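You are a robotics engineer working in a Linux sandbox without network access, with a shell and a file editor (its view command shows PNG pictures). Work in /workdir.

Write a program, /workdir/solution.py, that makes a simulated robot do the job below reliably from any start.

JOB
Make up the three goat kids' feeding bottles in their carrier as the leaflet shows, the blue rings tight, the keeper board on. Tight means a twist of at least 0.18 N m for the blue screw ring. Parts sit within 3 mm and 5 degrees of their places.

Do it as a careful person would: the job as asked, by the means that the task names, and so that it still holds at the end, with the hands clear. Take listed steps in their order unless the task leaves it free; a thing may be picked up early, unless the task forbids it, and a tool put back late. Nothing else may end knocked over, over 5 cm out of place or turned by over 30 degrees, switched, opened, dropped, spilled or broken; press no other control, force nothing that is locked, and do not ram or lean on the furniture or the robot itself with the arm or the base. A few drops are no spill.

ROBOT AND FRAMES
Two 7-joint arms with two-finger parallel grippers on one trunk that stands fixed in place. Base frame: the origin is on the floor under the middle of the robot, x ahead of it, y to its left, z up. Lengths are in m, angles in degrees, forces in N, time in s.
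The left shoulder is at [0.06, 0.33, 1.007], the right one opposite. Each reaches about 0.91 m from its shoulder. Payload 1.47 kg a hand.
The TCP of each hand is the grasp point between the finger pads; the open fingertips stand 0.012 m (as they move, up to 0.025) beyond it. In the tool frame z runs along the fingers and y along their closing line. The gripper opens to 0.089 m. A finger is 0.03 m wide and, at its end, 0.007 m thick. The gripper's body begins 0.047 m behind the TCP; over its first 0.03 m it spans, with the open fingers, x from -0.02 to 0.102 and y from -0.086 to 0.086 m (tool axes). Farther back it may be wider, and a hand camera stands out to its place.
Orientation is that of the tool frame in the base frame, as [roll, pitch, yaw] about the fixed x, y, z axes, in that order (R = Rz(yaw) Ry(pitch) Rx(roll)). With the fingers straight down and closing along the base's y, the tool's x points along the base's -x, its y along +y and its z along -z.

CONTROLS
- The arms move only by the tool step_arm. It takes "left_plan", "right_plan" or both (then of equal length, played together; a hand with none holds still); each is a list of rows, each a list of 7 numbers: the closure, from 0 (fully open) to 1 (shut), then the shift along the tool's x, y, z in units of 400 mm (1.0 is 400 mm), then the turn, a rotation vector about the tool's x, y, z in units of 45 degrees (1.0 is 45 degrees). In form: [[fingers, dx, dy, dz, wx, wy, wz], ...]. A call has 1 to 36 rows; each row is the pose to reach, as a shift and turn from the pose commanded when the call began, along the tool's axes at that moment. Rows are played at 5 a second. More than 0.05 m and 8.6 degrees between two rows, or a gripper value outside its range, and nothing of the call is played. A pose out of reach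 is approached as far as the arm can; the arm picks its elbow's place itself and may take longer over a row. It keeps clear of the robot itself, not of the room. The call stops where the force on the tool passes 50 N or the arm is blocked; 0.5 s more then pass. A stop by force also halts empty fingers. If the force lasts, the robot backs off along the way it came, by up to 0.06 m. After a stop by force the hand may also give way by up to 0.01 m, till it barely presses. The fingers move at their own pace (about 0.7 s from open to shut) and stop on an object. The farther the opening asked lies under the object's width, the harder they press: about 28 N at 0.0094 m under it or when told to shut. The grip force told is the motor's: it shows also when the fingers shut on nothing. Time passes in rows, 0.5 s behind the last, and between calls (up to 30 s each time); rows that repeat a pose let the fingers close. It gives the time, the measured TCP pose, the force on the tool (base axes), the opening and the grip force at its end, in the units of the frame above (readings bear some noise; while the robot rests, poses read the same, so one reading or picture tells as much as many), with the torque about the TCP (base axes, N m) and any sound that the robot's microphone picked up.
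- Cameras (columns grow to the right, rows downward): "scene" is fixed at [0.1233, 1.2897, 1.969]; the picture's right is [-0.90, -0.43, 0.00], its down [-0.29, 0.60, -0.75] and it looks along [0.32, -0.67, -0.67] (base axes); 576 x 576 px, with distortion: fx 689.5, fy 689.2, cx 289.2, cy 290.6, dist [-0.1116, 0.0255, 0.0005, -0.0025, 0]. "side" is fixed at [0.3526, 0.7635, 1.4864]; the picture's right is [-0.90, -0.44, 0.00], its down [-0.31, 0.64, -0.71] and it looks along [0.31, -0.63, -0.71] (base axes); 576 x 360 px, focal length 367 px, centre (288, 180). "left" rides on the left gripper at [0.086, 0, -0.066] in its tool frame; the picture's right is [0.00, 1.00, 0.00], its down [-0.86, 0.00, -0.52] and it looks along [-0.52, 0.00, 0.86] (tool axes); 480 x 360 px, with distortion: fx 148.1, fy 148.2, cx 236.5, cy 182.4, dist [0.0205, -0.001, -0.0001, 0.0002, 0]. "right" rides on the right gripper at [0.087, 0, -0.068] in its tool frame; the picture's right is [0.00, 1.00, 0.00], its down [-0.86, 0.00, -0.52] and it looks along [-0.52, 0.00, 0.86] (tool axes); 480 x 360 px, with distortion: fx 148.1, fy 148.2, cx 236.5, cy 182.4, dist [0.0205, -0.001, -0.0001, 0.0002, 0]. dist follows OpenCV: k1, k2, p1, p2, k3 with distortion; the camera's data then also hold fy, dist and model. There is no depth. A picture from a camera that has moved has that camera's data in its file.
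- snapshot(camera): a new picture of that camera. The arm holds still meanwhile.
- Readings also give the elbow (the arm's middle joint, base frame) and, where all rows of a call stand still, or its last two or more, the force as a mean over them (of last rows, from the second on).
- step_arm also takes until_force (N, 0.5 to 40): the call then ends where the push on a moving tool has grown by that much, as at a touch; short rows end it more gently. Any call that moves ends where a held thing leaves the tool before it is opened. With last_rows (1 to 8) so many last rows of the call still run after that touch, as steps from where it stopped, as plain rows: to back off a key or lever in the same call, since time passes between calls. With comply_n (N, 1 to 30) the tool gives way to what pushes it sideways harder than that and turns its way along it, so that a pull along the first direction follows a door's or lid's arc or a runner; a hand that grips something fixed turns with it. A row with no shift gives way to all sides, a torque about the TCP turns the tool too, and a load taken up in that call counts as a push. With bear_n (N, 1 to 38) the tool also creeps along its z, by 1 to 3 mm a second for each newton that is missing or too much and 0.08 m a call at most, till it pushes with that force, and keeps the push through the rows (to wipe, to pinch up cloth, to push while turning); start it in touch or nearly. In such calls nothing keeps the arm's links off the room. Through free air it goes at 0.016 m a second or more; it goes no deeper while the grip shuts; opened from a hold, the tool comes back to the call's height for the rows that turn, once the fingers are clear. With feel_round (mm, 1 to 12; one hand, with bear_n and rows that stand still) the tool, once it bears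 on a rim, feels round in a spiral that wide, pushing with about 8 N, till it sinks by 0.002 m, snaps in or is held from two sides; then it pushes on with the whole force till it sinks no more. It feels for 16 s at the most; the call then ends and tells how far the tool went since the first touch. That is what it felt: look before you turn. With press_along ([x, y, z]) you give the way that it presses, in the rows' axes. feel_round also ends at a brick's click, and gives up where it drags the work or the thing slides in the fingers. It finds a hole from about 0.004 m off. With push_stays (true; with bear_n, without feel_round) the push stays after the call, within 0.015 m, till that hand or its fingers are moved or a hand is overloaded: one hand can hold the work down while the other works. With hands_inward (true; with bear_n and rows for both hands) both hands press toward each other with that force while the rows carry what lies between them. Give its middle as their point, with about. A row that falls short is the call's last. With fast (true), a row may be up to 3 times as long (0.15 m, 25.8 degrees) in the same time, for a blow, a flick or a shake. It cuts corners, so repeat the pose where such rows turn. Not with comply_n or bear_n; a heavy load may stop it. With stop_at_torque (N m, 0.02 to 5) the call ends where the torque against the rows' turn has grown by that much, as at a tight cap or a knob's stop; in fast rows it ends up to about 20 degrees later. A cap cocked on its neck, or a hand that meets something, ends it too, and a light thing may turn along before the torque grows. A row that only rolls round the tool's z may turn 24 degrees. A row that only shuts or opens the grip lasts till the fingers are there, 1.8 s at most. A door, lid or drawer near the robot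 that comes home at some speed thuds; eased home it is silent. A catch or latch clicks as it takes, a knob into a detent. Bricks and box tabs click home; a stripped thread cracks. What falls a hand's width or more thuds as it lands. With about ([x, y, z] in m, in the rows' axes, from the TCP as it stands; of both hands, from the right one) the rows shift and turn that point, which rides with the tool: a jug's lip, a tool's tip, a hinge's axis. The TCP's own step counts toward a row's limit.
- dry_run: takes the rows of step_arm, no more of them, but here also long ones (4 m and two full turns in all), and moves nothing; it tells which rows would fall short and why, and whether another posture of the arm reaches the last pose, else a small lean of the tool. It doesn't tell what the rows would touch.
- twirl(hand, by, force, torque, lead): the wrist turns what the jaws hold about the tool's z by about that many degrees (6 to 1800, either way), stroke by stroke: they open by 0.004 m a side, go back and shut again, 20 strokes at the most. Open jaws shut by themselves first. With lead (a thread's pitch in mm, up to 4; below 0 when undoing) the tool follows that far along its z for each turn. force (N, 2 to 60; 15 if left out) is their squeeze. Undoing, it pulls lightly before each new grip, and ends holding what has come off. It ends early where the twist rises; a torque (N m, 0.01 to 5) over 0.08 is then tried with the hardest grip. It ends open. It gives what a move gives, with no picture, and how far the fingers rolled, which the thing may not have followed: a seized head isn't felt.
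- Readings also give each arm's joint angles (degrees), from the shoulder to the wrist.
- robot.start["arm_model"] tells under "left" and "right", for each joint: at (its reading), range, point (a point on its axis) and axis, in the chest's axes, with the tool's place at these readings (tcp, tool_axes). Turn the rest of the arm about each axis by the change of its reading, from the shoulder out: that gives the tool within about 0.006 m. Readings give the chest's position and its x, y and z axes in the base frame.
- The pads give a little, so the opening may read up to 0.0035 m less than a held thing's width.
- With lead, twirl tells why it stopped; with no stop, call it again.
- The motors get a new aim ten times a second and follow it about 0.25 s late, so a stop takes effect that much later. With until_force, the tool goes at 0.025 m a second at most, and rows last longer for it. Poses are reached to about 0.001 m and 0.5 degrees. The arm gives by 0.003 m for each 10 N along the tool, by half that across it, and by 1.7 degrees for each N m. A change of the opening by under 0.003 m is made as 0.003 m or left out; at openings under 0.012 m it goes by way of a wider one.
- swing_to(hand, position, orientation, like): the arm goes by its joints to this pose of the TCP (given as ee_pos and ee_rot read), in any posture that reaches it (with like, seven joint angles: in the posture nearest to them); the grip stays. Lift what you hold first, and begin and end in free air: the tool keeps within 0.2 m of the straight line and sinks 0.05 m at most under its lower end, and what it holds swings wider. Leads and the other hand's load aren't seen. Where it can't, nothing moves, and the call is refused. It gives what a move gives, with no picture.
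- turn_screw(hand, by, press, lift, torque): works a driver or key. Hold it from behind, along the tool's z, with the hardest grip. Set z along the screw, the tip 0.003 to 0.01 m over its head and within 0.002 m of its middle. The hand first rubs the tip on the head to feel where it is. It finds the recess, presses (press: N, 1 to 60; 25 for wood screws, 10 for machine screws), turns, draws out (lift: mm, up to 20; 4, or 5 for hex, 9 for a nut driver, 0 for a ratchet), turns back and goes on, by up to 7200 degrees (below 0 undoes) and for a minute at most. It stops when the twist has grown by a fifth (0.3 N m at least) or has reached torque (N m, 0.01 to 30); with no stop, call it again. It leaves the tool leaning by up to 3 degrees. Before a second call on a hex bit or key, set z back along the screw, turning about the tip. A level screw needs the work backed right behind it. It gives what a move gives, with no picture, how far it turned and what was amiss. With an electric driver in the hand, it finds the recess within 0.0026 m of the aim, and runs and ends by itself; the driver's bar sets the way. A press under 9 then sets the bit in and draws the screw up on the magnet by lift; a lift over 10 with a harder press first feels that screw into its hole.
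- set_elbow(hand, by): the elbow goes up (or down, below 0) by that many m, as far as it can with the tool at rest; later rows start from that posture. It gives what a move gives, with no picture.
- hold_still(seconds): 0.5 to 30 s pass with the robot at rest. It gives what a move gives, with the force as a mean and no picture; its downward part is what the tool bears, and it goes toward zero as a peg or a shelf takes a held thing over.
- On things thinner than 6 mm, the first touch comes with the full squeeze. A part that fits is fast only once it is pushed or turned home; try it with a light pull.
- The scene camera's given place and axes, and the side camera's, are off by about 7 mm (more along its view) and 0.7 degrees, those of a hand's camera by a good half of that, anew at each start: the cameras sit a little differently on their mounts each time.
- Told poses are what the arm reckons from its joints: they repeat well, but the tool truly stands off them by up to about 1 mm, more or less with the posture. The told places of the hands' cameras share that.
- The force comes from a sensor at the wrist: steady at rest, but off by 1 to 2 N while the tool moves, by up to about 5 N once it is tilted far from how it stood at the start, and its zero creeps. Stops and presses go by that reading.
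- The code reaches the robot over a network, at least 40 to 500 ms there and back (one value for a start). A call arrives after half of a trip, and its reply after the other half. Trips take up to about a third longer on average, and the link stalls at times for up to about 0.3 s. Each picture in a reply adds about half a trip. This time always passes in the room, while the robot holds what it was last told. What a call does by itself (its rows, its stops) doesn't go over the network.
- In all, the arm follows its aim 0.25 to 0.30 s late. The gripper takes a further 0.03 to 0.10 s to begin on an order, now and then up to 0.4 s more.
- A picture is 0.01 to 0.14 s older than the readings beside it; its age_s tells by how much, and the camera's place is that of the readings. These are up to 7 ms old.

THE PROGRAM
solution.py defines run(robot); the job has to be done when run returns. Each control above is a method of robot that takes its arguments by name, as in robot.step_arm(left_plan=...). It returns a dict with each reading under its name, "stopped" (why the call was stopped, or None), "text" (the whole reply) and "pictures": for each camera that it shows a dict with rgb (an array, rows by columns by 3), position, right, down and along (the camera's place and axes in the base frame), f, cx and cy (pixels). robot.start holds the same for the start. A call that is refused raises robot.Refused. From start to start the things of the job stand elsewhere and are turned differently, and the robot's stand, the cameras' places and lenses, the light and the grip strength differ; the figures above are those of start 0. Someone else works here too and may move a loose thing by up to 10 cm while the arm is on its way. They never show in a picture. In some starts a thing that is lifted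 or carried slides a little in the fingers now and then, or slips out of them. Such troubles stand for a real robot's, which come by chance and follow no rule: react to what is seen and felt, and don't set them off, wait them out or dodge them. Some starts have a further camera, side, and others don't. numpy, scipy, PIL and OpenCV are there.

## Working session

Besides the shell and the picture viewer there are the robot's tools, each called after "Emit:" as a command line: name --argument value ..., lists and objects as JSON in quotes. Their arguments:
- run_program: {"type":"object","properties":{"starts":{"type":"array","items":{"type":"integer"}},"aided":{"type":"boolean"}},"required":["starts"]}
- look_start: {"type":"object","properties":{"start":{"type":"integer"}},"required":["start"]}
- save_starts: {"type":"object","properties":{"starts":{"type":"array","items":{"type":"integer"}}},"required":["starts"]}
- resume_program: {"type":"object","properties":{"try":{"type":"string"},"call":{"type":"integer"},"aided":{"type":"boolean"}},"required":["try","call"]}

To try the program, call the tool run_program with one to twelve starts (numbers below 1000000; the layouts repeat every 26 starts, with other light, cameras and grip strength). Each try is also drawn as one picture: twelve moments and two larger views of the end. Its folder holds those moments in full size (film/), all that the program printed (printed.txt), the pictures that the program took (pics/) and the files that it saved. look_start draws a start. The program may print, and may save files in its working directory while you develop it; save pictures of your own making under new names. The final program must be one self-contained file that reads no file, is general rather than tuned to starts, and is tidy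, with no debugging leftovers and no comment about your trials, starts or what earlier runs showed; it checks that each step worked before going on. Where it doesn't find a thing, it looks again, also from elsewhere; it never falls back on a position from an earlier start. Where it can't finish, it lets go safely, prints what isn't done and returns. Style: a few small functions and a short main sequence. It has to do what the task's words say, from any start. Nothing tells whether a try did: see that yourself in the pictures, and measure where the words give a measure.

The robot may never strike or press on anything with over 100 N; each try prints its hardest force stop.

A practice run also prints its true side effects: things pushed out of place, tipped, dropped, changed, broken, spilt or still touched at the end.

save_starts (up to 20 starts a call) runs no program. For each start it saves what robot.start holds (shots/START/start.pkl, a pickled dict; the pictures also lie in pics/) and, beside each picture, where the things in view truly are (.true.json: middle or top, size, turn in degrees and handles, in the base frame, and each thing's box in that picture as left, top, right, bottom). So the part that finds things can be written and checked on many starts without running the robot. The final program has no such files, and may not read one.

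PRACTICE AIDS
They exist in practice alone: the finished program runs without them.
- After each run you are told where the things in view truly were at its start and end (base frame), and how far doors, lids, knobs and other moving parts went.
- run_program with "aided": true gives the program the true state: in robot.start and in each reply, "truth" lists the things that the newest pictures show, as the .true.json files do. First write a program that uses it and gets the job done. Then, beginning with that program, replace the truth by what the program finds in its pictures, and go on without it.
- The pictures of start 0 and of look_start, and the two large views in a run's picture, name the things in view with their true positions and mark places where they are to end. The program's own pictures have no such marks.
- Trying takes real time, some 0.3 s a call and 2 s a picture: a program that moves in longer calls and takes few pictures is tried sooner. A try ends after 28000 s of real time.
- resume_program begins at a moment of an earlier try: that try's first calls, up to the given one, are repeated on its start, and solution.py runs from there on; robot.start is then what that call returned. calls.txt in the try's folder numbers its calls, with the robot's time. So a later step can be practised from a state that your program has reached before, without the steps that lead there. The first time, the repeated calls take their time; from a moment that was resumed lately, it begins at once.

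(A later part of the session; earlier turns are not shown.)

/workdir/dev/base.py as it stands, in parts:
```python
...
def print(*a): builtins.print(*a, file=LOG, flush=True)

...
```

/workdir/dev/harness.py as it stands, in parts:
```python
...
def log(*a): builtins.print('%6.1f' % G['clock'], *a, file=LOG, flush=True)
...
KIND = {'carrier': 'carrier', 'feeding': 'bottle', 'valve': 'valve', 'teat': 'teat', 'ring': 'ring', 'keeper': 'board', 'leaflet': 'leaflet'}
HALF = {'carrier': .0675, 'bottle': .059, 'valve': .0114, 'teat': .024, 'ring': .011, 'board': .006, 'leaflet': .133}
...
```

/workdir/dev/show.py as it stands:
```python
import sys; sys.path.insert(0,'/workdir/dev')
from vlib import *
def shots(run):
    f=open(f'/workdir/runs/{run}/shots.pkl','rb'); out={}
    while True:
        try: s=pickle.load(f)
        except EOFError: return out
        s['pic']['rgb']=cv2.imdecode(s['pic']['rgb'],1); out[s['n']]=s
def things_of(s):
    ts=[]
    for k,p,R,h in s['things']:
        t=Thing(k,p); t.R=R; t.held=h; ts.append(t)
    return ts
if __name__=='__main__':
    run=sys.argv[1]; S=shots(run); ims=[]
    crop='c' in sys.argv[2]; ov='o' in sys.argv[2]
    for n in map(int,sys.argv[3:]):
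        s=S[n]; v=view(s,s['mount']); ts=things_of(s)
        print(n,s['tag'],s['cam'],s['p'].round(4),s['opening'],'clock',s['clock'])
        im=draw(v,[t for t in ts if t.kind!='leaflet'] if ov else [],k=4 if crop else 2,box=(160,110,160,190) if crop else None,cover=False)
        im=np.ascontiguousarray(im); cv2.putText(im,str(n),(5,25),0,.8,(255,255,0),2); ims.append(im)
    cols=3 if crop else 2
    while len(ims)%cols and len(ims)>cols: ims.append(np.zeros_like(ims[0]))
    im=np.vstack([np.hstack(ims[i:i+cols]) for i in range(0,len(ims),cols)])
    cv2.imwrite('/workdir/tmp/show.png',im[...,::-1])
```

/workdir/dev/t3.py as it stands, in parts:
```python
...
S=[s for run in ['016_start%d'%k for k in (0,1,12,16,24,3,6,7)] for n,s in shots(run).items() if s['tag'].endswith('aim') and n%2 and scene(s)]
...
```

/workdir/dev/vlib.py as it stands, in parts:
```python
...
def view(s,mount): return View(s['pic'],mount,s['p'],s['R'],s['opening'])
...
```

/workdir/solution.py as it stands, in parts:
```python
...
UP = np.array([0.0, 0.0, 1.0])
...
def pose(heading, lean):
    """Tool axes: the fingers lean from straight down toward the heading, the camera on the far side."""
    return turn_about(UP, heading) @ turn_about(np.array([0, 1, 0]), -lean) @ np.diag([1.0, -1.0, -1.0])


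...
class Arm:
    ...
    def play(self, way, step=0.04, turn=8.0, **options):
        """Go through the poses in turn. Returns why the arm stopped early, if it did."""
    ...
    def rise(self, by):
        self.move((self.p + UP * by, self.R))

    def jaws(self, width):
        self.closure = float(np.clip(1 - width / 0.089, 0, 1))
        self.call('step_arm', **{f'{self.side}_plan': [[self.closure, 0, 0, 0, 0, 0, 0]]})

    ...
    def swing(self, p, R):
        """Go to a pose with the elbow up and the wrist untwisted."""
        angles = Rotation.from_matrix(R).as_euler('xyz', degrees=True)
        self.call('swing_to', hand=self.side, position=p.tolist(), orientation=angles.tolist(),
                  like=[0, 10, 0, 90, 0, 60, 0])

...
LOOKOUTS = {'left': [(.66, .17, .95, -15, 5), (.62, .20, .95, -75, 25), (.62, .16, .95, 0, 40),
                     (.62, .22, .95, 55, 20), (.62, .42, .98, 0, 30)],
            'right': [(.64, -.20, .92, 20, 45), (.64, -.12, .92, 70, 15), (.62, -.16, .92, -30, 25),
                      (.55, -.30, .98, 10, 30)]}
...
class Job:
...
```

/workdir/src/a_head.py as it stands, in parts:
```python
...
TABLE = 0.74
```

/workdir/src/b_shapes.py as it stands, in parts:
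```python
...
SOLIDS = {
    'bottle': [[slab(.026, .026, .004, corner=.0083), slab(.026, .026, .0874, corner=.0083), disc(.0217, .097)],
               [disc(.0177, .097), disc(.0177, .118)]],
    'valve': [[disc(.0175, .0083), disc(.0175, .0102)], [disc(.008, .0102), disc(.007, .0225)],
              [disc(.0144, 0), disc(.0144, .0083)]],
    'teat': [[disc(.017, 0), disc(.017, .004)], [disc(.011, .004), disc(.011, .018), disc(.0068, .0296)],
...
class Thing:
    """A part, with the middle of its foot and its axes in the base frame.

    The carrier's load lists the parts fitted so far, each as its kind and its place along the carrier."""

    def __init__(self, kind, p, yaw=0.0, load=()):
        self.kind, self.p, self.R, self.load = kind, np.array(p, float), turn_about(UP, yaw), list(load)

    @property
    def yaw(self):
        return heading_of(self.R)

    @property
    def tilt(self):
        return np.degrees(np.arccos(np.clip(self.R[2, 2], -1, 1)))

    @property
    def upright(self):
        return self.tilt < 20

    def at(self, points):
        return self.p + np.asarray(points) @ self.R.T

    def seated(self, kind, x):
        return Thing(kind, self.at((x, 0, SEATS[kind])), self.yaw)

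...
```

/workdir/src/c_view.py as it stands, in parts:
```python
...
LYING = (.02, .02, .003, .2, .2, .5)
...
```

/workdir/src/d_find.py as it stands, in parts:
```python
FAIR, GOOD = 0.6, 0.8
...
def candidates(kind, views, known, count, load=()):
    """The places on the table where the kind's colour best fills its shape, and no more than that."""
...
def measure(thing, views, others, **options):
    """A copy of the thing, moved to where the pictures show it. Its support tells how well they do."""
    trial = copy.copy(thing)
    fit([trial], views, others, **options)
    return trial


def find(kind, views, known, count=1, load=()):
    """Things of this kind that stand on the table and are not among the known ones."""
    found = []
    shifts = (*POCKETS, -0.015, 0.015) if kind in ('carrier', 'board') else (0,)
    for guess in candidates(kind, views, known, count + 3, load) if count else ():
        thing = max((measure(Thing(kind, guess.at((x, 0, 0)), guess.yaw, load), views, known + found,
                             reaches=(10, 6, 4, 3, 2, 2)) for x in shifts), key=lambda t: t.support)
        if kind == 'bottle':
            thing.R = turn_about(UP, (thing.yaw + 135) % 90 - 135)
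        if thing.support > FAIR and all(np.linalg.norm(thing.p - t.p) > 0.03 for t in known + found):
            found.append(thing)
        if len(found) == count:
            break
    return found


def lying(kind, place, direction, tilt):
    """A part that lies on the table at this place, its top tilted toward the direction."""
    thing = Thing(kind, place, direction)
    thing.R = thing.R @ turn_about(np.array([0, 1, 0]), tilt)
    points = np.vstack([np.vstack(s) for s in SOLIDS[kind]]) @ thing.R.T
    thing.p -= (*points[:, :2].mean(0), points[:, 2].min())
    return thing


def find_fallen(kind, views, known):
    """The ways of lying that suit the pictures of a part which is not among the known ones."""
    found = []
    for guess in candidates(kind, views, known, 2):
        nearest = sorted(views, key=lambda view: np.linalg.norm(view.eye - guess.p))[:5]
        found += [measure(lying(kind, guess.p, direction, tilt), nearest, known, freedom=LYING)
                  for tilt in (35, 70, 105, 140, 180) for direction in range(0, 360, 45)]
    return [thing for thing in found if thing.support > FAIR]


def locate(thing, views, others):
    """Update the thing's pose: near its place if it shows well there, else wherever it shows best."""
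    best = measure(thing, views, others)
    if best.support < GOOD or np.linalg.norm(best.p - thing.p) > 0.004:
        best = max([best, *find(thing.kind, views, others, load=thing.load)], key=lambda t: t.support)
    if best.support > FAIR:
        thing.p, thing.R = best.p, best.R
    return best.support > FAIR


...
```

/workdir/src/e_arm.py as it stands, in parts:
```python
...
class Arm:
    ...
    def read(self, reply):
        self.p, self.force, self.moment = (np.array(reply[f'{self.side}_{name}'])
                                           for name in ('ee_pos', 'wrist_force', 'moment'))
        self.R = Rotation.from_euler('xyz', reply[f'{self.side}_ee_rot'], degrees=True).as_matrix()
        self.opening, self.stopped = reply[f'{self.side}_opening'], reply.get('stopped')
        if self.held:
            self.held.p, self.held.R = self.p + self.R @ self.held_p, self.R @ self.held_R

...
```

```bash
cd /workdir; W=200 dev/brief 023
```

```text
== runs/023_start13 5 done; passes 4; twists   610.6 END cpu 75
 174.2    TEXT 89  heard: thud
 174.2    DROP left [0.5318, -0.0096, 0.9314] 0.0695 valve {'name': 'yellow flow valve', 'centre': [0.603, -0.048, 0.751], 'size': [0.035, 0.035, 0.023], 'yaw': -87.0, 'tilt': 0, 'foot_top_z': [0.74, 
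 180.6 FALL valve lean -30 [([0.603, -0.048, 0.751], 0), ([0.686, -0.017, 0.751], 0), ([0.559, -0.193, 0.751], 0)] call 94
 216.2   SEARCHED valve e[-0.1 0.5 0.0] tilt0/7
 239.6    SLIP? #35 valve e[-0.2 0.7 -0.3] tilt0/7 open 0.0141
 239.6   MOVED #35 side [ 0.686 -0.017] by [83.5 31.4] valve e[0.4 -0.2 0.4] tilt0/0
 243.2    SLIP? #36 valve e[-0.3 -0.6 -0.5] tilt0/6 open 0.0141
 272.0    TEXT 140  heard: thud, thud
 272.0    DROP left [0.6074, -0.1194, 0.9302] 0.0695 teat {'name': 'red rubber teat', 'centre': [0.665, -0.061, 0.764], 'size': [0.035, 0.035, 0.048], 'yaw': -101.0, 'tilt': 0, 'foot_top_z': [0.74, 0.
 278.4 FALL teat lean 70 [([0.665, -0.061, 0.764], 0), ([0.134, 0.115, 0.057], 106), ([0.685, -0.2, 0.764], 0)] call 145
 314.7   SEARCHED teat e[0.7 -0.1 1.5] tilt0/1
 335.7   UNSEEN #49 teat e[0.4 -0.5 1.5] tilt0/1
 337.8 take #50 left False teat [ 0.665 -0.062  0.742] h-43 l15 open 0.026
 341.5   UNSEEN #51 teat e[0.7 -0.5 1.5] tilt0/1
 343.4   UNSEEN #52 teat e[0.7 -0.5 1.5] tilt0/1
 376.8   SEARCHED teat e[1.1 -0.6 1.7] tilt0/1
 376.8 take #61 left False teat [ 0.666 -0.062  0.742] h0 l25 open 0.026
 393.0   UNSEEN #62 teat e[1.1 -0.6 1.7] tilt0/1
 395.0   MOVED #63 side [ 0.542 -0.092] by [-18.3 8.5] valve e[-0.7 -0.1 0.4] tilt0/0
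 395.0   UNSEEN #63 teat e[1.1 -0.6 1.7] tilt0/1
 428.2   SEARCHED teat e[1.9 2.4 1.7] tilt0/10
 428.2 take #72 left False teat [ 0.666 -0.063  0.742] h0 l25 open 0.026
 449.2   UNSEEN #74 teat e[2.4 2.6 1.7] tilt0/10
 451.4 take #75 left False teat [ 0.665 -0.062  0.742] h-43 l15 open 0.026
 458.4   UNSEEN #77 teat e[5.0 -1.1 1.7] tilt0/10
 460.4 take #78 left False teat [ 0.665 -0.062  0.742] h-33 l15 open 0.026
 465.6   UNSEEN #80 teat e[4.9 -0.8 1.7] tilt0/10
 467.6 take #81 left False teat [ 0.665 -0.062  0.742] h-33 l15 open 0.026
 472.8   UNSEEN #83 teat e[4.2 -1.0 1.7] tilt0/10
 474.9 take #84 left False teat [ 0.665 -0.062  0.742] h-33 l15 open 0.026
 481.9   UNSEEN #86 teat e[4.5 -1.6 1.7] tilt0/10
 483.9 take #87 left False teat [ 0.665 -0.062  0.742] h-43 l15 open 0.026
 491.0   UNSEEN #89 teat e[4.9 -1.1 1.7] tilt0/10
 493.0 take #90 left False teat [ 0.665 -0.062  0.742] h-33 l15 open 0.026
 498.3   UNSEEN #92 teat e[4.7 -0.8 1.7] tilt0/10
 500.3 take #93 left False teat [ 0.665 -0.062  0.742] h-33 l15 open 0.026
 500.3 TROUBLE gave up teat a teat could not be gripped
 526.2    TEXT 283  heard: thud, thud
 526.2    DROP left [0.5698, -0.0038, 0.9302] 0.0695 ring {'name': 'blue screw ring', 'centre': [0.845, -0.029, 0.751], 'size': [0.044, 0.044, 0.022], 'yaw': -9.0, 'tilt': 0, 'foot_top_z': [0.74, 0.76
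 532.6 FALL ring lean -30 [([0.303, -0.007, 0.011], 180), ([0.845, -0.029, 0.751], 0), ([0.809, -0.235, 0.751], 0)] call 288
 569.3   SEARCHED ring e[1.6 -2.1 0.5] tilt0/177
 597.8 TROUBLE in set_down the right arm fell short call 320
 597.8 TROUBLE gave up ring the right arm fell short
 610.6 TROUBLE in draw_off the right arm fell short call 328
  File "solution.py", line 1131, in run
  File "solution.py", line 1156, in _run
  File "solution.py", line 754, in take
  File "solution.py", line 1090, in g
  File "solution.py", line 765, in make_room
  File "solution.py", line 1090, in g
  File "solution.py", line 775, in draw_off
  File "solution.py", line 669, in give_way
  File "solution.py", line 665, in park
  File "solution.py", line 682, in travel
  File "solution.py", line 458, in move
== runs/023_start17 6 done; passes 3; twists   481.7 END cpu 53
  60.0    SLIP? #12 bottle e[-0.4 -0.3 6.3] tilt0/0 y1.3 open 0.0347
  91.0    SLIP? #16 bottle e[-0.2 -0.1 3.2] tilt1/0 y0.4 open 0.0353
 152.7    TEXT 85  heard: thud
 152.7    DROP left [0.5409, -0.0003, 0.9294] 0.07 valve {'name': 'yellow flow valve', 'centre': [0.594, -0.063, 0.751], 'size': [0.035, 0.035, 0.023], 'yaw': -128.0, 'tilt': 0, 'foot_top_z': [0.74, 0
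 158.4 FALL valve lean -30 [([0.665, -0.111, 0.751], 0), ([0.594, -0.063, 0.751], 0), ([0.591, -0.248, 0.751], 0)] call 90
 190.1   SEARCHED valve e[-1.2 -0.4 -0.7] tilt0/18
 215.4    SLIP? #35 valve e[-3.0 -3.1 -1.8] tilt0/17 open 0.014
 215.4   MOVED #35 side [ 0.594 -0.063] by [-70.6 48.3] valve e[-0.1 0.4 0.4] tilt0/0
 218.8    SLIP? #36 valve e[-1.4 -1.8 0.3] tilt1/18 open 0.014
 242.8    TEXT 140  heard: thud, thud
 242.8    DROP left [0.621, -0.1091, 0.9299] 0.07 teat {'name': 'red rubber teat', 'centre': [0.732, -0.16, 0.764], 'size': [0.035, 0.035, 0.048], 'yaw': -107.0, 'tilt': 0, 'foot_top_z': [0.74, 0.788]
 248.4 FALL teat lean 70 [([0.2, -0.069, 0.057], 106), ([0.732, -0.16, 0.764], 0), ([0.693, -0.23, 0.764], 0)] call 145
 280.0   SEARCHED teat e[0.3 0.9 1.1] tilt0/2
 299.6   UNSEEN #49 teat e[0.9 1.1 1.1] tilt0/2
 301.2 take #50 left False teat [ 0.732 -0.159  0.741] h-36 l30 open 0.026
 305.4   UNSEEN #52 teat e[0.7 0.8 1.1] tilt0/2
 306.9 take #53 left False teat [ 0.732 -0.159  0.741] h-36 l30 open 0.026
 311.3   UNSEEN #55 teat e[0.8 1.2 1.1] tilt0/2
 312.9 take #56 left False teat [ 0.732 -0.159  0.741] h-36 l30 open 0.026
 317.2   UNSEEN #58 teat e[0.7 0.9 1.1] tilt0/2
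 318.8 take #59 left False teat [ 0.732 -0.159  0.741] h-36 l30 open 0.026
 322.9   UNSEEN #61 teat e[0.7 1.0 1.1] tilt0/2
 324.4 take #62 left False teat [ 0.732 -0.159  0.741] h-36 l30 open 0.026
 328.7   UNSEEN #64 teat e[0.8 0.8 1.1] tilt0/2
 330.4 take #65 left False teat [ 0.732 -0.159  0.741] h-36 l30 open 0.026
 334.5   UNSEEN #67 teat e[0.7 0.7 1.1] tilt0/2
 336.1 take #68 left False teat [ 0.732 -0.159  0.741] h-36 l30 open 0.026
 340.2   UNSEEN #70 teat e[0.6 0.8 1.1] tilt0/2
 341.7 take #71 left False teat [ 0.732 -0.159  0.741] h-36 l30 open 0.026
 345.8   UNSEEN #73 teat e[0.8 0.6 1.1] tilt0/2
 347.3 take #74 left False teat [ 0.732 -0.159  0.741] h-36 l30 open 0.026
 351.5   UNSEEN #76 teat e[0.6 0.9 1.1] tilt0/2
 353.1 take #77 left False teat [ 0.732 -0.159  0.741] h-36 l30 open 0.026
 353.1 TROUBLE gave up teat a teat could not be gripped
 377.0    TEXT 250  heard: thud
 377.0    DROP left [0.6203, -0.0418, 0.9299] 0.07 ring None
 382.7 FALL ring lean 60 [] call 255
 414.1   SEARCHED ring no-truth
 439.6    SLIP? #91 ring no-truth open 0.0437
 466.7    SLIP? #94 board no-truth open 0.0588
== runs/023_start18 7 done; passes 4; twists   521.9 END cpu 62
 163.1    TEXT 87  heard: thud
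 163.1    DROP left [0.6413, -0.0234, 0.9294] 0.0698 valve {'name': 'yellow flow valve', 'centre': [0.66, -0.025, 0.752], 'size': [0.035, 0.035, 0.023], 'yaw': -148.0, 'tilt': 134, 'foot_top_z': [0.72
 169.2 FALL valve lean 60 [([0.66, -0.025, 0.752], 134), ([0.58, -0.131, 0.751], 0), ([0.641, -0.262, 0.751], 0)] call 92
 203.4   SEARCHED valve e[0.3 -1.1 -0.7] tilt0/13
 229.5    SLIP? #35 valve e[0.5 -2.7 -1.7] tilt0/13 open 0.014
 229.5   MOVED #35 side [ 0.66  -0.026] by [79.5 105.5] valve e[-0.3 -1.1 -0.6] tilt134/0
 232.8    SLIP? #36 valve e[1.8 -1.6 4.3] tilt0/13 open 0.014
 262.5    TEXT 144  heard: thud, thud
 262.5    DROP left [0.6077, -0.0893, 0.9302] 0.0694 teat {'name': 'red rubber teat', 'centre': [0.678, -0.133, 0.764], 'size': [0.035, 0.035, 0.048], 'yaw': -97.0, 'tilt': 0, 'foot_top_z': [0.74, 0.7
 268.5 FALL teat lean 70 [([0.241, 0.718, 0.024], 0), ([0.678, -0.133, 0.764], 0), ([0.725, -0.25, 0.764], 0)] call 149
 302.2   SEARCHED teat e[-0.7 0.2 0.7] tilt0/2
 319.4   UNSEEN #48 teat e[-0.7 0.2 0.7] tilt0/2
 321.1   UNSEEN #49 teat e[-0.7 0.2 0.7] tilt0/2
 352.4   SEARCHED teat e[-1.0 1.1 3.7] tilt0/1
 352.4 take #58 left False teat [ 0.724 -0.25   0.744] h0 l25 open 0.0261
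 377.8    SLIP? #61 teat e[0.7 1.1 2.8] tilt1/2 open 0.009
 410.9    TEXT 224  heard: thud
 410.9    DROP left [0.6458, -0.1002, 0.9296] 0.0706 ring {'name': 'blue screw ring', 'centre': [0.627, -0.157, 0.751], 'size': [0.044, 0.044, 0.022], 'yaw': 171.0, 'tilt': 180, 'foot_top_z': [0.74, 0
 416.9 FALL ring lean 70 [([0.627, -0.157, 0.751], 180), ([0.84, -0.138, 0.751], 0), ([0.855, -0.214, 0.751], 0)] call 229
 450.8   SEARCHED ring e[-1.1 -0.3 1.3] tilt0/1
== runs/023_start20 5 done; passes 7; twists   674.8 END cpu 68
 192.9    TEXT 103  heard: thud
 192.9    DROP left [0.6332, -0.065, 0.9305] 0.0696 valve {'name': 'yellow flow valve', 'centre': [0.585, -0.041, 0.752], 'size': [0.035, 0.035, 0.023], 'yaw': 167.0, 'tilt': 4, 'foot_top_z': [0.739, 
 199.2 FALL valve lean 60 [([0.564, -0.065, 0.751], 0), ([0.585, -0.041, 0.752], 4), ([0.606, -0.168, 0.751], 0)] call 108
 233.9   SEARCHED valve e[171.5 -28.1 -3.7] tilt4/125
 274.4   ROOM for valve
 282.7   UNSEEN #45 valve e[171.5 -28.1 -3.7] tilt4/125
 284.5   UNSEEN #46 valve e[171.5 -28.1 -3.7] tilt4/125
 320.3   SEARCHED valve e[0.1 -0.2 -0.9] tilt0/18
 320.3 take #55 right False valve [ 0.603 -0.17   0.739] h10 l30 open 0.0487
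 349.9    SLIP? #58 valve e[0.0 3.6 -1.1] tilt0/18 open 0.0139
 380.6    TEXT 200  heard: thud, thud
 380.6    DROP left [0.6394, -0.0287, 0.9307] 0.0705 teat {'name': 'red rubber teat', 'centre': [0.666, -0.15, 0.764], 'size': [0.035, 0.035, 0.048], 'yaw': -102.0, 'tilt': 0, 'foot_top_z': [0.74, 0.7
 386.9 FALL teat lean 70 [([0.517, -0.685, 0.011], 106), ([0.728, -0.165, 0.764], 0), ([0.666, -0.15, 0.764], 0)] call 205
 421.6   SEARCHED teat e[-0.4 -0.7 1.4] tilt0/2
 442.4   UNSEEN #71 teat e[0.2 -1.3 1.4] tilt0/2
 444.2 take #72 left False teat [ 0.728 -0.165  0.741] h-37 l30 open 0.0261
 449.1   UNSEEN #74 teat e[0.3 -1.4 1.4] tilt0/2
 451.0 take #75 left False teat [ 0.728 -0.165  0.741] h-36 l30 open 0.0261
 455.9   UNSEEN #77 teat e[0.4 -1.1 1.4] tilt0/2
 457.8 take #78 left False teat [ 0.728 -0.165  0.741] h-37 l30 open 0.0261
 462.8   UNSEEN #80 teat e[0.5 -1.3 1.4] tilt0/2
 464.6 take #81 left False teat [ 0.728 -0.166  0.741] h-36 l30 open 0.0261
 469.6   UNSEEN #83 teat e[-0.0 -0.9 1.4] tilt0/2
 471.4 take #84 left False teat [ 0.728 -0.165  0.741] h-37 l30 open 0.0261
 476.3   UNSEEN #86 teat e[0.4 -1.2 1.4] tilt0/2
 478.1 take #87 left False teat [ 0.728 -0.165  0.741] h-36 l30 open 0.0261
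 483.1   UNSEEN #89 teat e[0.1 -1.1 1.4] tilt0/2
 484.9 take #90 left False teat [ 0.728 -0.165  0.741] h-36 l30 open 0.0261
 489.8   UNSEEN #92 teat e[-0.1 -1.3 1.4] tilt0/2
 491.6 take #93 left False teat [ 0.728 -0.165  0.741] h-36 l30 open 0.0261
 496.5   UNSEEN #95 teat e[0.5 -1.2 1.4] tilt0/2
 498.3 take #96 left False teat [ 0.728 -0.165  0.741] h-37 l30 open 0.0261
 503.2   UNSEEN #98 teat e[0.0 -1.1 1.4] tilt0/2
 505.0 take #99 left False teat [ 0.728 -0.165  0.741] h-37 l30 open 0.0261
 505.0 TROUBLE gave up teat a teat could not be gripped
 529.5    TEXT 309  heard: thud
 529.5    DROP left [0.6071, -0.1086, 0.9314] 0.0696 ring {'name': 'blue screw ring', 'centre': [0.725, -0.064, 0.751], 'size': [0.044, 0.044, 0.022], 'yaw': -170.0, 'tilt': 180, 'foot_top_z': [0.74, 
 535.8 FALL ring lean 60 [([0.804, -0.004, 0.751], 0), ([0.725, -0.064, 0.751], 180), ([0.734, -0.242, 0.751], 0)] call 314
 570.5   SEARCHED ring e[0.1 -0.3 -0.2] tilt0/0
 601.7    SLIP? #114 ring no-truth open 0.0432
 610.3 TROUBLE in set_down a ring could not be put down call 354
 610.3 TROUBLE gave up ring a ring could not be put down
 622.7    SLIP? #118 ring no-truth open 0.0432
 626.2 TROUBLE in set_down a ring could not be put down call 363
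 645.6   DRAWN [0.553 0.142 0.74 ] [-0.1 -0.4 -0.4]
 645.6   ROOM for board
 660.6    SLIP? #122 board no-truth open 0.0592
 665.8    SLIP? #123 board no-truth open 0.0592
 671.0    SLIP? #124 board no-truth open 0.0592
 674.8 TROUBLE in set_down a board could not be put down call 391
  File "solution.py", line 1131, in run
  File "solution.py", line 1156, in _run
  File "solution.py", line 1090, in g
  File "solution.py", line 859, in set_down
== runs/023_start21 5 done; passes 8; twists   481.2 END cpu 54
 163.4    TEXT 87  heard: thud, thud
 163.4    DROP left [0.52, 0.0038, 0.9299] 0.0694 valve {'name': 'yellow flow valve', 'centre': [0.648, -0.11, 0.751], 'size': [0.035, 0.035, 0.023], 'yaw': -101.0, 'tilt': 0, 'foot_top_z': [0.74, 0.7
 169.3 FALL valve lean -30 [([0.929, 0.29, 0.012], 134), ([0.648, -0.11, 0.751], 0), ([0.577, -0.165, 0.751], 0)] call 92
 202.5   SEARCHED valve e[-0.5 0.4 -0.5] tilt0/11
 233.1    SLIP? #35 valve e[1.0 -0.0 -1.3] tilt0/11 open 0.0141
 260.2    TEXT 142  heard: thud
 260.2    DROP left [0.5583, -0.025, 0.9299] 0.0704 teat {'name': 'red rubber teat', 'centre': [0.67, -0.012, 0.766], 'size': [0.035, 0.035, 0.048], 'yaw': -33.0, 'tilt': 6, 'foot_top_z': [0.739, 0.79
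 266.3 FALL teat lean -30 [([0.681, -0.04, 0.764], 0), ([0.67, -0.012, 0.766], 6), ([0.703, -0.234, 0.764], 0)] call 147
 299.7   SEARCHED teat e[-0.2 1.6 3.4] tilt6/13
 318.1 take #48 right False teat [ 0.673 -0.016  0.746] h87 l20 open 0.0259
 332.6 TROUBLE in set_down the right arm fell short call 182
 332.6 TROUBLE gave up teat the right arm fell short
 334.1 TROUBLE in set_down the right arm fell short call 183
 364.9    TEXT 196  heard: thud
 364.9    DROP left [0.6193, -0.0949, 0.9304] 0.0694 ring {'name': 'blue screw ring', 'centre': [0.599, -0.032, 0.762], 'size': [0.044, 0.044, 0.022], 'yaw': 18.0, 'tilt': 90, 'foot_top_z': [0.732, 0.
 371.0 FALL ring lean 60 [([0.81, -0.019, 0.751], 0), ([0.599, -0.032, 0.762], 90), ([0.856, -0.22, 0.751], 0)] call 201
 405.3   SEARCHED ring e[-0.3 -0.5 -0.6] tilt0/178
 430.1 TROUBLE in set_down there is no free place for a ring call 232
 430.1 TROUBLE gave up ring there is no free place for a ring
 430.1 TROUBLE in set_down there is no free place for a ring call 232
 464.1    SLIP? #67 board e[-0.7 0.1 -1.0] tilt5/0 y0.0 open 0.0589
 481.2 TROUBLE in set_down a board could not be put down call 263
  File "solution.py", line 1131, in run
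  File "solution.py", line 1156, in _run
  File "solution.py", line 1090, in g
  File "solution.py", line 859, in set_down
== runs/023_start22 6 done; passes 3; twists   607.2 END cpu 56
 176.1    TEXT 89  heard: thud
 176.1    DROP left [0.6007, -0.0661, 0.9292] 0.0696 valve {'name': 'yellow flow valve', 'centre': [0.585, -0.05, 0.751], 'size': [0.035, 0.035, 0.023], 'yaw': -106.0, 'tilt': 0, 'foot_top_z': [0.74, 
 182.7 FALL valve lean 60 [([0.585, -0.05, 0.751], 0), ([0.637, 0.117, 0.752], 134), ([0.592, -0.239, 0.751], 0)] call 94
 219.9   SEARCHED valve e[-0.9 0.2 2.3] tilt0/9
 241.0   MOVED #34 target [ 0.555 -0.11 ] by [-29.6 -57.5] valve e[-0.2 -0.5 0.4] tilt0/0
 241.0 take #34 left False valve [ 0.555 -0.11   0.74 ] h-36 l15 open 0.0281
 282.5    TEXT 146  heard: thud, thud
 282.5    DROP left [0.6508, -0.0944, 0.9304] 0.0696 teat {'name': 'red rubber teat', 'centre': [0.666, -0.132, 0.764], 'size': [0.035, 0.035, 0.048], 'yaw': -75.0, 'tilt': 0, 'foot_top_z': [0.74, 0.7
 289.3 FALL teat lean 60 [([0.538, -0.226, 0.751], 106), ([0.666, -0.132, 0.764], 0), ([0.687, -0.214, 0.764], 0)] call 151
 325.9   SEARCHED teat e[-0.9 0.5 2.2] tilt106/107
 349.3 take #50 right False teat [ 0.558 -0.223  0.76 ] h5 l60 open 0.0475
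 362.6 take #52 right False teat [ 0.558 -0.224  0.76 ] h7 l60 open 0.0485
 376.1 take #54 right False teat [ 0.557 -0.225  0.76 ] h6 l60 open 0.0473
 389.6 take #56 right False teat [ 0.557 -0.225  0.76 ] h5 l60 open 0.0485
 402.8 take #58 right False teat [ 0.556 -0.218  0.76 ] h5 l60 open 0.0485
 415.0 take #60 right False teat [ 0.555 -0.22   0.76 ] h11 l60 open 0.0475
 425.9 take #62 right False teat [ 0.555 -0.22   0.76 ] h13 l60 open 0.0485
 439.1 take #64 right False teat [ 0.554 -0.22   0.76 ] h14 l60 open 0.0485
 450.3 take #66 right False teat [ 0.554 -0.221  0.76 ] h13 l60 open 0.0485
 462.4 take #68 right False teat [ 0.554 -0.221  0.76 ] h12 l60 open 0.0485
 462.4 TROUBLE gave up teat a teat could not be gripped
 484.5    TEXT 283  heard: thud
 484.5    DROP left [0.5659, -0.0261, 0.9295] 0.0703 ring {'name': 'blue screw ring', 'centre': [0.566, 0.111, 0.763], 'size': [0.044, 0.044, 0.022], 'yaw': 75.0, 'tilt': 180, 'foot_top_z': [0.752, 0.
 491.0 FALL ring lean -30 [([0.566, 0.111, 0.763], 180), ([0.858, -0.081, 0.751], 0), ([0.781, -0.168, 0.751], 0)] call 288
 528.3   SEARCHED ring e[-2.3 1.6 1.5] tilt0/2
```

```bash
cd /workdir
python3 - <<'E'
s=open('/workdir/src/d_find.py').read()
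a=s.index("def find_fallen"); b=s.index("def locate")
s=s[:a]+'''def find_fallen(kind, views, known):
    """The ways of lying that suit the pictures of a part which is not among the known ones."""
    found = []
    for guess in candidates(kind, views, known, 2):
        nearest = sorted(views, key=lambda view: np.linalg.norm(view.eye - guess.p))[:5]
        found += [measure(lying(kind, guess.p, direction, tilt), nearest, known, freedom=LYING)
                  for tilt in (35, 70, 105, 140, 180) for direction in range(0, 360, 45)]
    return [thing for thing in found if thing.support > FAIR and is_new(thing, known)]


'''+s[b:]
s=s.replace("""def find(kind, views, known, count=1, load=()):""",'''def is_new(thing, known):
    return all(np.linalg.norm(thing.middle - t.middle) > 0.02 for t in known if t.kind == thing.kind)


def find(kind, views, known, count=1, load=()):''')
s=s.replace("all(np.linalg.norm(thing.p - t.p) > 0.03 for t in known + found)","is_new(thing, known + found)")
a=s.index("    points = np.vstack([np.vstack(s) for s in SOLIDS[kind]]) @ thing.R.T"); b=s.index("    return thing\n",a)
s=s[:a]+"    thing.p -= (*(thing.middle - thing.p)[:2], thing.corners[:, 2].min() - TABLE)\n"+s[b:]
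open('/workdir/src/d_find.py','w').write(s)
s=open('/workdir/src/b_shapes.py').read()
s=s.replace("""    def seated(self""","""    @property
    def corners(self):
        return self.at(np.vstack([outline for stack in SOLIDS[self.kind] for outline in stack]))

    @property
    def middle(self):
        return self.corners.mean(0)

    def seated(self""")
open('/workdir/src/b_shapes.py','w').write(s)
E
cat > dev/t7.py <<'E'
import sys,re; sys.path.insert(0,'/workdir/dev')
from show import *
from multiprocessing import Pool
def cases(prefix):
  for run in sorted(glob.glob(f'/workdir/runs/{prefix}*')):
    name=run.split('/')[-1]; L=open(run+'/log.txt').read().split('\n')
    for l in L:
        m=re.match(r' *([\d.]+) FALL (\w+)',l)
        if m: yield name,float(m[1]),m[2]
def one(c):
    name,t0,kind=c; S=shots(name); ss=[s for s in S.values() if s['clock']>t0 and 'tour' in s['tag']][:9]
    views=[view(s,s['mount']) for s in ss]
    tr=[u for s in ss for u in s['truth'] if any(k in u['name'] for k in KIND) and 'leaflet' not in u['name']]
    ts=things_of(ss[0]); mine=[u for u in tr if kind in u['name']]
    if not mine: return f'{name} {kind} no truth'
    same=[t for t in ts if t.kind==kind]
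    lost=max(same,key=lambda t:min(np.linalg.norm(t.at((0,0,HALF[kind]))-u['centre']) for u in mine))
    known=[t for t in ts if t is not lost]
    true=max(mine,key=lambda u:min(np.linalg.norm(t.at((0,0,HALF[kind]))-u['centre']) for t in same if t is not lost))
    t1=time.time(); up=find(kind,views,known); fl=find_fallen(kind,views,known)
    def d(t): return 't%d s%.2f/%d e%.0f'%(t.tilt,t.support,t.seen,1000*np.linalg.norm(t.at((0,0,HALF[kind]))-true['centre']))+(' d%.0f'%np.degrees(np.arctan2(t.R[1,2],t.R[0,2])) if 20<t.tilt<165 else '')
    tops=[]
    for t in sorted(fl,key=lambda t:-t.support):
        if all(t.R[:,2]@u.R[:,2]<.9 for u in tops): tops.append(t)
    return f"{name[4:]} {kind} true {true['centre']} t{true['tilt']} | up {[d(t) for t in up]} | {[d(t) for t in tops[:3]]} {time.time()-t1:.0f}s"
if __name__=='__main__':
    with Pool(4) as p:
        for r in p.map(one,list(cases(sys.argv[1]))): print(r)
E
nproc; OMP_NUM_THREADS=1 python3 dev/t7.py 023
```

```text
2
start13 valve true [0.686, -0.017, 0.751] t0 | up ['t0 s0.81/228 e2'] | ['t163 s0.84/176 e7 d11', 't155 s0.84/166 e6 d120', 't14 s0.81/171 e3'] 19s
start13 teat true [0.134, 0.115, 0.057] t106 | up [] | [] 19s
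start13 ring true [0.303, -0.007, 0.011] t180 | up [] | [] 19s
start17 valve true [0.594, -0.063, 0.751] t0 | up ['t0 s0.89/324 e1'] | ['t7 s0.89/182 e0', 't167 s0.83/185 e7', 't158 s0.78/200 e6 d-155'] 18s
start17 teat true [0.2, -0.069, 0.057] t106 | up [] | ['t115 s0.61/80 e862 d-86'] 20s
023_start17 ring no truth
start18 valve true [0.66, -0.025, 0.752] t134 | up ['t0 s0.73/30 e118'] | ['t133 s0.86/144 e1 d-2', 't41 s0.71/150 e7 d154', 't162 s0.70/166 e2 d-45'] 20s
start18 teat true [0.241, 0.718, 0.024] t0 | up [] | [] 19s
start18 ring true [0.627, -0.157, 0.751] t180 | up [] | ['t178 s0.77/248 e2', 't32 s0.66/241 e9 d-128', 't32 s0.66/234 e9 d-62'] 19s
start20 valve true [0.585, -0.041, 0.752] t4 | up ['t0 s0.76/325 e1'] | ['t125 s0.89/38 e174 d-17', 't173 s0.81/188 e6', 't6 s0.80/202 e1'] 18s
start20 teat true [0.517, -0.685, 0.011] t106 | up [] | ['t134 s0.88/66 e1282 d120', 't28 s0.70/92 e1286 d-48'] 20s
start20 ring true [0.725, -0.064, 0.751] t180 | up ['t0 s0.63/533 e0'] | ['t178 s0.88/346 e2', 't148 s0.61/339 e9 d88', 't54 s0.61/348 e6 d178'] 17s
start21 valve true [0.929, 0.29, 0.012] t134 | up ['t0 s0.96/23 e854'] | [] 19s
start21 teat true [0.67, -0.012, 0.766] t6 | up ['t0 s0.71/127 e2'] | ['t13 s0.80/85 e4'] 17s
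start21 ring true [0.599, -0.032, 0.762] t90 | up [] | ['t90 s0.78/285 e0 d-72', 't90 s0.69/282 e0 d108'] 20s
start22 valve true [0.637, 0.117, 0.752] t134 | up ['t0 s0.79/28 e232'] | ['t133 s0.83/164 e1 d-57', 't27 s0.69/177 e9 d174', 't131 s0.67/173 e6 d177'] 17s
start22 teat true [0.538, -0.226, 0.751] t106 | up [] | ['t107 s1.00/131 e2 d-174'] 17s
start22 ring true [0.566, 0.111, 0.763] t180 | up [] | ['t177 s0.83/302 e1', 't4 s0.68/302 e2', 't58 s0.68/302 e3 d2'] 9s
```

```bash
cd /workdir && python3 dev/show.py 023_start22 co 49 50 52 && python3 - <<'E'
import cv2
im=cv2.imread('/workdir/tmp/show.png'); cv2.imwrite('/workdir/tmp/show.png',cv2.resize(im,None,fx=.6,fy=.6,interpolation=cv2.INTER_AREA))
E
awk '$2>335 && $2<364' runs/023_start22/calls.txt | tr '\n' ';'; grep -E "take #50|take #52" runs/023_start22/log.txt; grep -B2 "fell short" runs/023_start13/log.txt runs/023_start21/log.txt | cut -c1-170 | grep take
```

```text
49 try_to_take right [ 0.5412 -0.2264  0.8177] 0.048 clock 340.3
50 try_to_take right [ 0.5409 -0.225   0.7738] 0.048 clock 343.9
52 try_to_take right [ 0.5404 -0.2245  0.7738] 0.0473 clock 354.3
173 340.3 s step_arm;174 340.6 s snapshot;175 342.1 s step_arm;176 343.9 s step_arm;177 344.2 s snapshot;178 346.3 s step_arm;179 347.9 s step_arm;180 349.3 s step_arm;181 350.6 s step_arm;182 350.9 s snapshot;183 352.5 s step_arm;184 354.3 s step_arm;185 354.6 s snapshot;186 356.2 s step_arm;187 357.4 s step_arm;188 358.6 s step_arm;189 360.1 s step_arm;190 361.2 s step_arm;191 362.6 s step_arm;192 363.9 s step_arm; 349.3 take #50 right False teat [ 0.558 -0.223  0.76 ] h5 l60 open 0.0475 q[111,84,-74,147,161,43,-76]
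 362.6 take #52 right False teat [ 0.558 -0.224  0.76 ] h7 l60 open 0.0485 q[111,85,-74,148,161,44,-77]
runs/023_start13/log.txt- 593.5 take #106 right True ring [ 0.808 -0.238  0.782] h27 l60 open 0.0431 q[144,-73,-124,98,8,-21,-69]
runs/023_start21/log.txt- 318.1 take #48 right False teat [ 0.673 -0.016  0.746] h87 l20 open 0.0259 q[171,-59,-133,78,-27,49,-52]
runs/023_start21/log.txt- 329.1 take #50 right True teat [ 0.671 -0.015  0.766] h97 l40 open 0.009 q[159,-68,-121,79,-17,49,-76]
```

View /workdir/tmp/show.png

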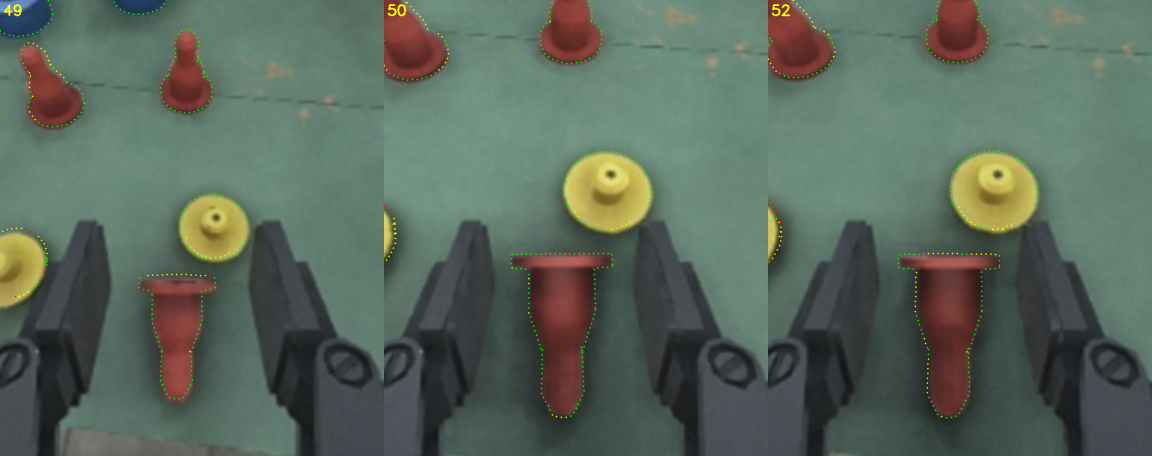

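```bash
cd /workdir && for r in 016 019 023; do for a in left right; do echo -n "$r $a: "; grep -h "take #.* $a " runs/$r*/log.txt | grep -o "q\[.*\]" | tr -d 'q[]' | awk -F, '{n++; if($2<0)f++; if($1>100||$1<-100)g++; if($1>mx)mx=$1; if($1<mn)mn=$1} END{print n" takes, J2<0: "f+0", |J1|>100: "g+0", J1 range "mn" "mx}'; done; done; grep -h "take #.* right " runs/016*/log.txt runs/019*/log.txt | grep -o "h-*[0-9]* l[0-9]*\|q\[.*\]" | paste - - | sort -t[ -k2 -n | tail -8
```

```text
016 left: 113 takes, J2<0: 0, |J1|>100: 0, J1 range -46 37
016 right: 23 takes, J2<0: 0, |J1|>100: 0, J1 range  27
019 left: 126 takes, J2<0: 0, |J1|>100: 0, J1 range -62 37
019 right: 20 takes, J2<0: 1, |J1|>100: 1, J1 range  159
023 left: 78 takes, J2<0: 3, |J1|>100: 0, J1 range -54 32
023 right: 22 takes, J2<0: 10, |J1|>100: 21, J1 range  172
h55 l25	q[22,62,0,58,20,41,-46]
h21 l40	q[23,67,-3,58,6,15,-3]
h30 l35	q[24,68,-10,53,30,27,-30]
h19 l30	q[26,65,-13,57,19,29,-9]
h16 l40	q[27,73,-24,50,40,22,-20]
h15 l15	q[32,70,-40,49,44,57,-16]
h8 l15	q[37,48,-36,88,39,42,-23]
h7 l15	q[159,-56,-140,78,-46,46,25]
```

```bash
cd /workdir && cat > dev/x5.py <<'E'

def run(robot):
    out = open('log.txt', 'w'); last = {}
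    class Spy:
        start, Refused = robot.start, robot.Refused
        def __getattr__(s, n):
            def f(**k):
                r = getattr(robot, n)(**k)
                if n != 'snapshot': last.update(r)
                return r
            return f
    job = Job(Spy()); a = job.right
    def say(tag, a=a): print(tag, a.p.round(3), 'h%.0f l%.0f' % (a.heading, a.lean), 'open', a.opening, np.round(last[a.side + '_joint angles']), a.stopped, file=out, flush=True)
    a.closure = .46
    for w in (.031, .028, 0): a.jaws(w); say('jaws %.3f grip %s' % (w, last['right_grip_force']))
    a.rise(.15); say('up')
    print([(u['centre'], u['tilt']) for u in robot.snapshot(camera='right')['truth'] if 'teat' in u['name']], file=out)
    p = np.array([.56, -.3, .93]); a.play([(p, a.R)]); say('over')
    for lean in (30, 0, -15, -30): a.play([(p, pose(0, lean))] * 2); say('lean')
    a.play([(p - UP * .16, a.R)], until_force=4); say('down'); a.jaws(.045); a.rise(.1)
    print([(u['centre'], u['tilt']) for u in robot.snapshot(camera='right')['truth'] if 'teat' in u['name']], file=out)
    for home in ((.5, -.42, 1.0), (.58, -.42, 1.0)):
        a.play([(np.array(home), pose(0, 25))] * 2); say('home'); a.swing(np.array(home), pose(0, 25)); say('swung')
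        for _ in range(2):
            for x, y, z, h, l in LOOKOUTS['right']: a.play([(np.array([x, y, max(z, .935)]), pose(h, l))] * 2); say(' look')
            a.play([(np.array(home), pose(0, 25))] * 2); say('home')
E
cat src/*.py dev/x5.py > solution.py
```

```text
(no output)
```

Emit:
resume_program --try "023_start22" --call 177 --aided true

```text
start 22: the program ran to its end; ended at 430 s after 38 calls; force stops 0; side effects: none; picture: runs/024_start22/film.png
truly, at the start (base frame, m): wooden bottle carrier middle [0.729, 0.139, 0.807], turned -68.0 degrees; square feeding bottle middle [0.683, 0.345, 0.799], turned -88.0 degrees; yellow flow valve middle [0.586, -0.054, 0.751], turned -106.0 degrees; red rubber teat middle [0.652, -0.073, 0.764], turned -82.0 degrees; square feeding bottle middle [0.596, 0.453, 0.799], turned -63.0 degrees; yellow flow valve middle [0.553, -0.144, 0.751], turned -116.0 degrees; red rubber teat middle [0.666, -0.132, 0.764], turned -75.0 degrees; square feeding bottle middle [0.731, 0.452, 0.799], turned -58.0 degrees; yellow flow valve middle [0.592, -0.239, 0.751], turned -100.0 degrees; red rubber teat middle [0.687, -0.214, 0.764], turned -120.0 degrees; dark keeper board middle [0.589, 0.177, 0.746], turned -89.0 degrees; blue screw ring middle [0.747, -0.083, 0.751], turned -16.0 degrees; blue screw ring middle [0.858, -0.081, 0.751], turned 29.0 degrees; blue screw ring middle [0.781, -0.168, 0.751], turned -26.0 degrees
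truly, at the end (base frame, m): wooden bottle carrier middle [0.729, 0.139, 0.807], turned -68.0 degrees; square feeding bottle middle [0.697, 0.217, 0.814], turned -69.0 degrees; yellow flow valve middle [0.56, -0.14, 0.751], turned -105.0 degrees; red rubber teat middle [0.547, -0.3, 0.764], turned 173.0 degrees; square feeding bottle middle [0.728, 0.139, 0.814], turned -68.0 degrees; yellow flow valve middle [0.637, 0.117, 0.752], turned -143.0 degrees; red rubber teat middle [0.666, -0.132, 0.764], turned -75.0 degrees; square feeding bottle middle [0.759, 0.061, 0.814], turned -68.0 degrees; yellow flow valve middle [0.592, -0.239, 0.751], turned -100.0 degrees; red rubber teat middle [0.687, -0.214, 0.764], turned -120.0 degrees; dark keeper board middle [0.589, 0.177, 0.746], turned -89.0 degrees; blue screw ring middle [0.747, -0.083, 0.751], turned -16.0 degrees; blue screw ring middle [0.858, -0.081, 0.751], turned 29.0 degrees; blue screw ring middle [0.781, -0.168, 0.751], turned -26.0 degrees
```

```bash
cd /workdir && sed 's/\.  */ /g; s/ None$//; s/open 0.04[0-9]*//' runs/024_start22/log.txt | cut -c1-150
```

```text
jaws 0.031 grip 2.2 [ 0.541 -0.225  0.774] h5 l60 open 0.0319 [109 89 -67 144 170 42 -78.]
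jaws 0.028 grip 5.5 [ 0.541 -0.225  0.774] h6 l60 open 0.0295 [110 89 -67 144 170 42 -78.]
jaws 0.000 grip 25.7 [ 0.541 -0.225  0.774] h5 l60 open 0.0245 [109 89 -67 144 170 42 -78.]
up [ 0.541 -0.225  0.924] h5 l60 open 0.0245 [116 77 -92 150 138 42 -71.]
[([0.538, -0.226, 0.9], 106), ([0.666, -0.132, 0.764], 0), ([0.687, -0.214, 0.764], 0)]
over [ 0.561 -0.3    0.93 ] h5 l60 open 0.0245 [102 75 -96 151 138 54 -80.]
lean [ 0.56  -0.299  0.93 ] h0 l30 open 0.0245 [  94 67 -103 135 87 61 -49.]
lean [ 0.559 -0.301  0.93 ] h-0 l0 open 0.0245 [ 74 60 -97 109 60 86 -36.]
lean [ 0.56  -0.299  0.929] h-0 l-15 open 0.0245 [ 59 60 -89 91 52 102 -32.]
lean [ 0.56 -0.3   0.93] h0 l-30 open 0.0245 [ 44 61 -79 71 46 117 -28.]
down [ 0.56 -0.3   0.77] h0 l-30 open 0.0245 [ 46 73 -72 81 56 102 -29.]
[([0.547, -0.3, 0.764], 0), ([0.666, -0.132, 0.764], 0), ([0.687, -0.214, 0.764], 0)]
home [ 0.5  -0.42  1 ] h0 l25  [  86 58 -120 135 69 72 -60.]
swung [ 0.5  -0.42  1 ] h-0 l25  [-44 -24 29 140 28 40 -33.]
 look [ 0.64  -0.199  0.935] h20 l45  [-24 13 44 131 40 -8 -47.]
 look [ 0.64  -0.12   0.935] h70 l15  [ -6 25 27 95 0 53 -53.]
 look [ 0.621 -0.161  0.935] h-30 l25  [ 20 14 2 110 -30 43 72.]
 look [ 0.549 -0.299  0.98 ] h10 l30  [ 16 -14 -13 141 2 23 -9.]
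home [ 0.5  -0.42  1 ] h0 l25  [  6 -22 -18 142 -3 35 -11.]
 look [ 0.641 -0.2    0.936] h20 l45  [ 30 11 -11 124 80 2 -79.]
 look [ 0.64  -0.12   0.935] h70 l15  [ 31 24 -18 94 24 56 -67.]
 look [ 0.62  -0.16   0.935] h-30 l25  [ 68 20 -50 112 -6 39 56.]
 look [ 0.55  -0.299  0.98 ] h10 l30  [ 63 -26 -60 139 -38 28 20.]
home [ 0.5   -0.42   1.001] h0 l25  [ 48 -38 -55 139 -40 45 16.]
home [ 0.58 -0.42  1 ] h-0 l25  [ 69 -24 -74 125 -31 39 11.]
swung [ 0.58  -0.42   0.999] h0 l25  [-14 -6 3 127 9 34 -17.]
 look [ 0.641 -0.199  0.936] h20 l45  [ -9 12 29 127 59 -4 -63.]
 look [ 0.64  -0.12   0.935] h70 l15  [  6 24 13 95 8 53 -58.]
 look [ 0.62  -0.16   0.935] h-30 l25  [ 32 14 -11 111 -25 42 69.]
 look [ 0.549 -0.3    0.98 ] h10 l30  [ 28 -15 -25 141 -6 22 -4.]
home [ 0.58  -0.42   1.001] h-0 l25  [ 24 -7 -34 127 1 35 -12.]
 look [ 0.64  -0.2    0.934] h20 l45  [ 29 11 -10 124 82 1 -80.]
 look [ 0.64  -0.12   0.935] h70 l15  [ 34 25 -22 94 26 56 -68.]
 look [ 0.62  -0.16   0.936] h-30 l25  [ 72 22 -55 112 -1 39 52.]
 look [ 0.55 -0.3   0.98] h10 l30  [ 69 -30 -64 138 -46 32 26.]
home [ 0.58  -0.42   1.001] h0 l25  [ 73 -30 -76 125 -40 43 17.]
```

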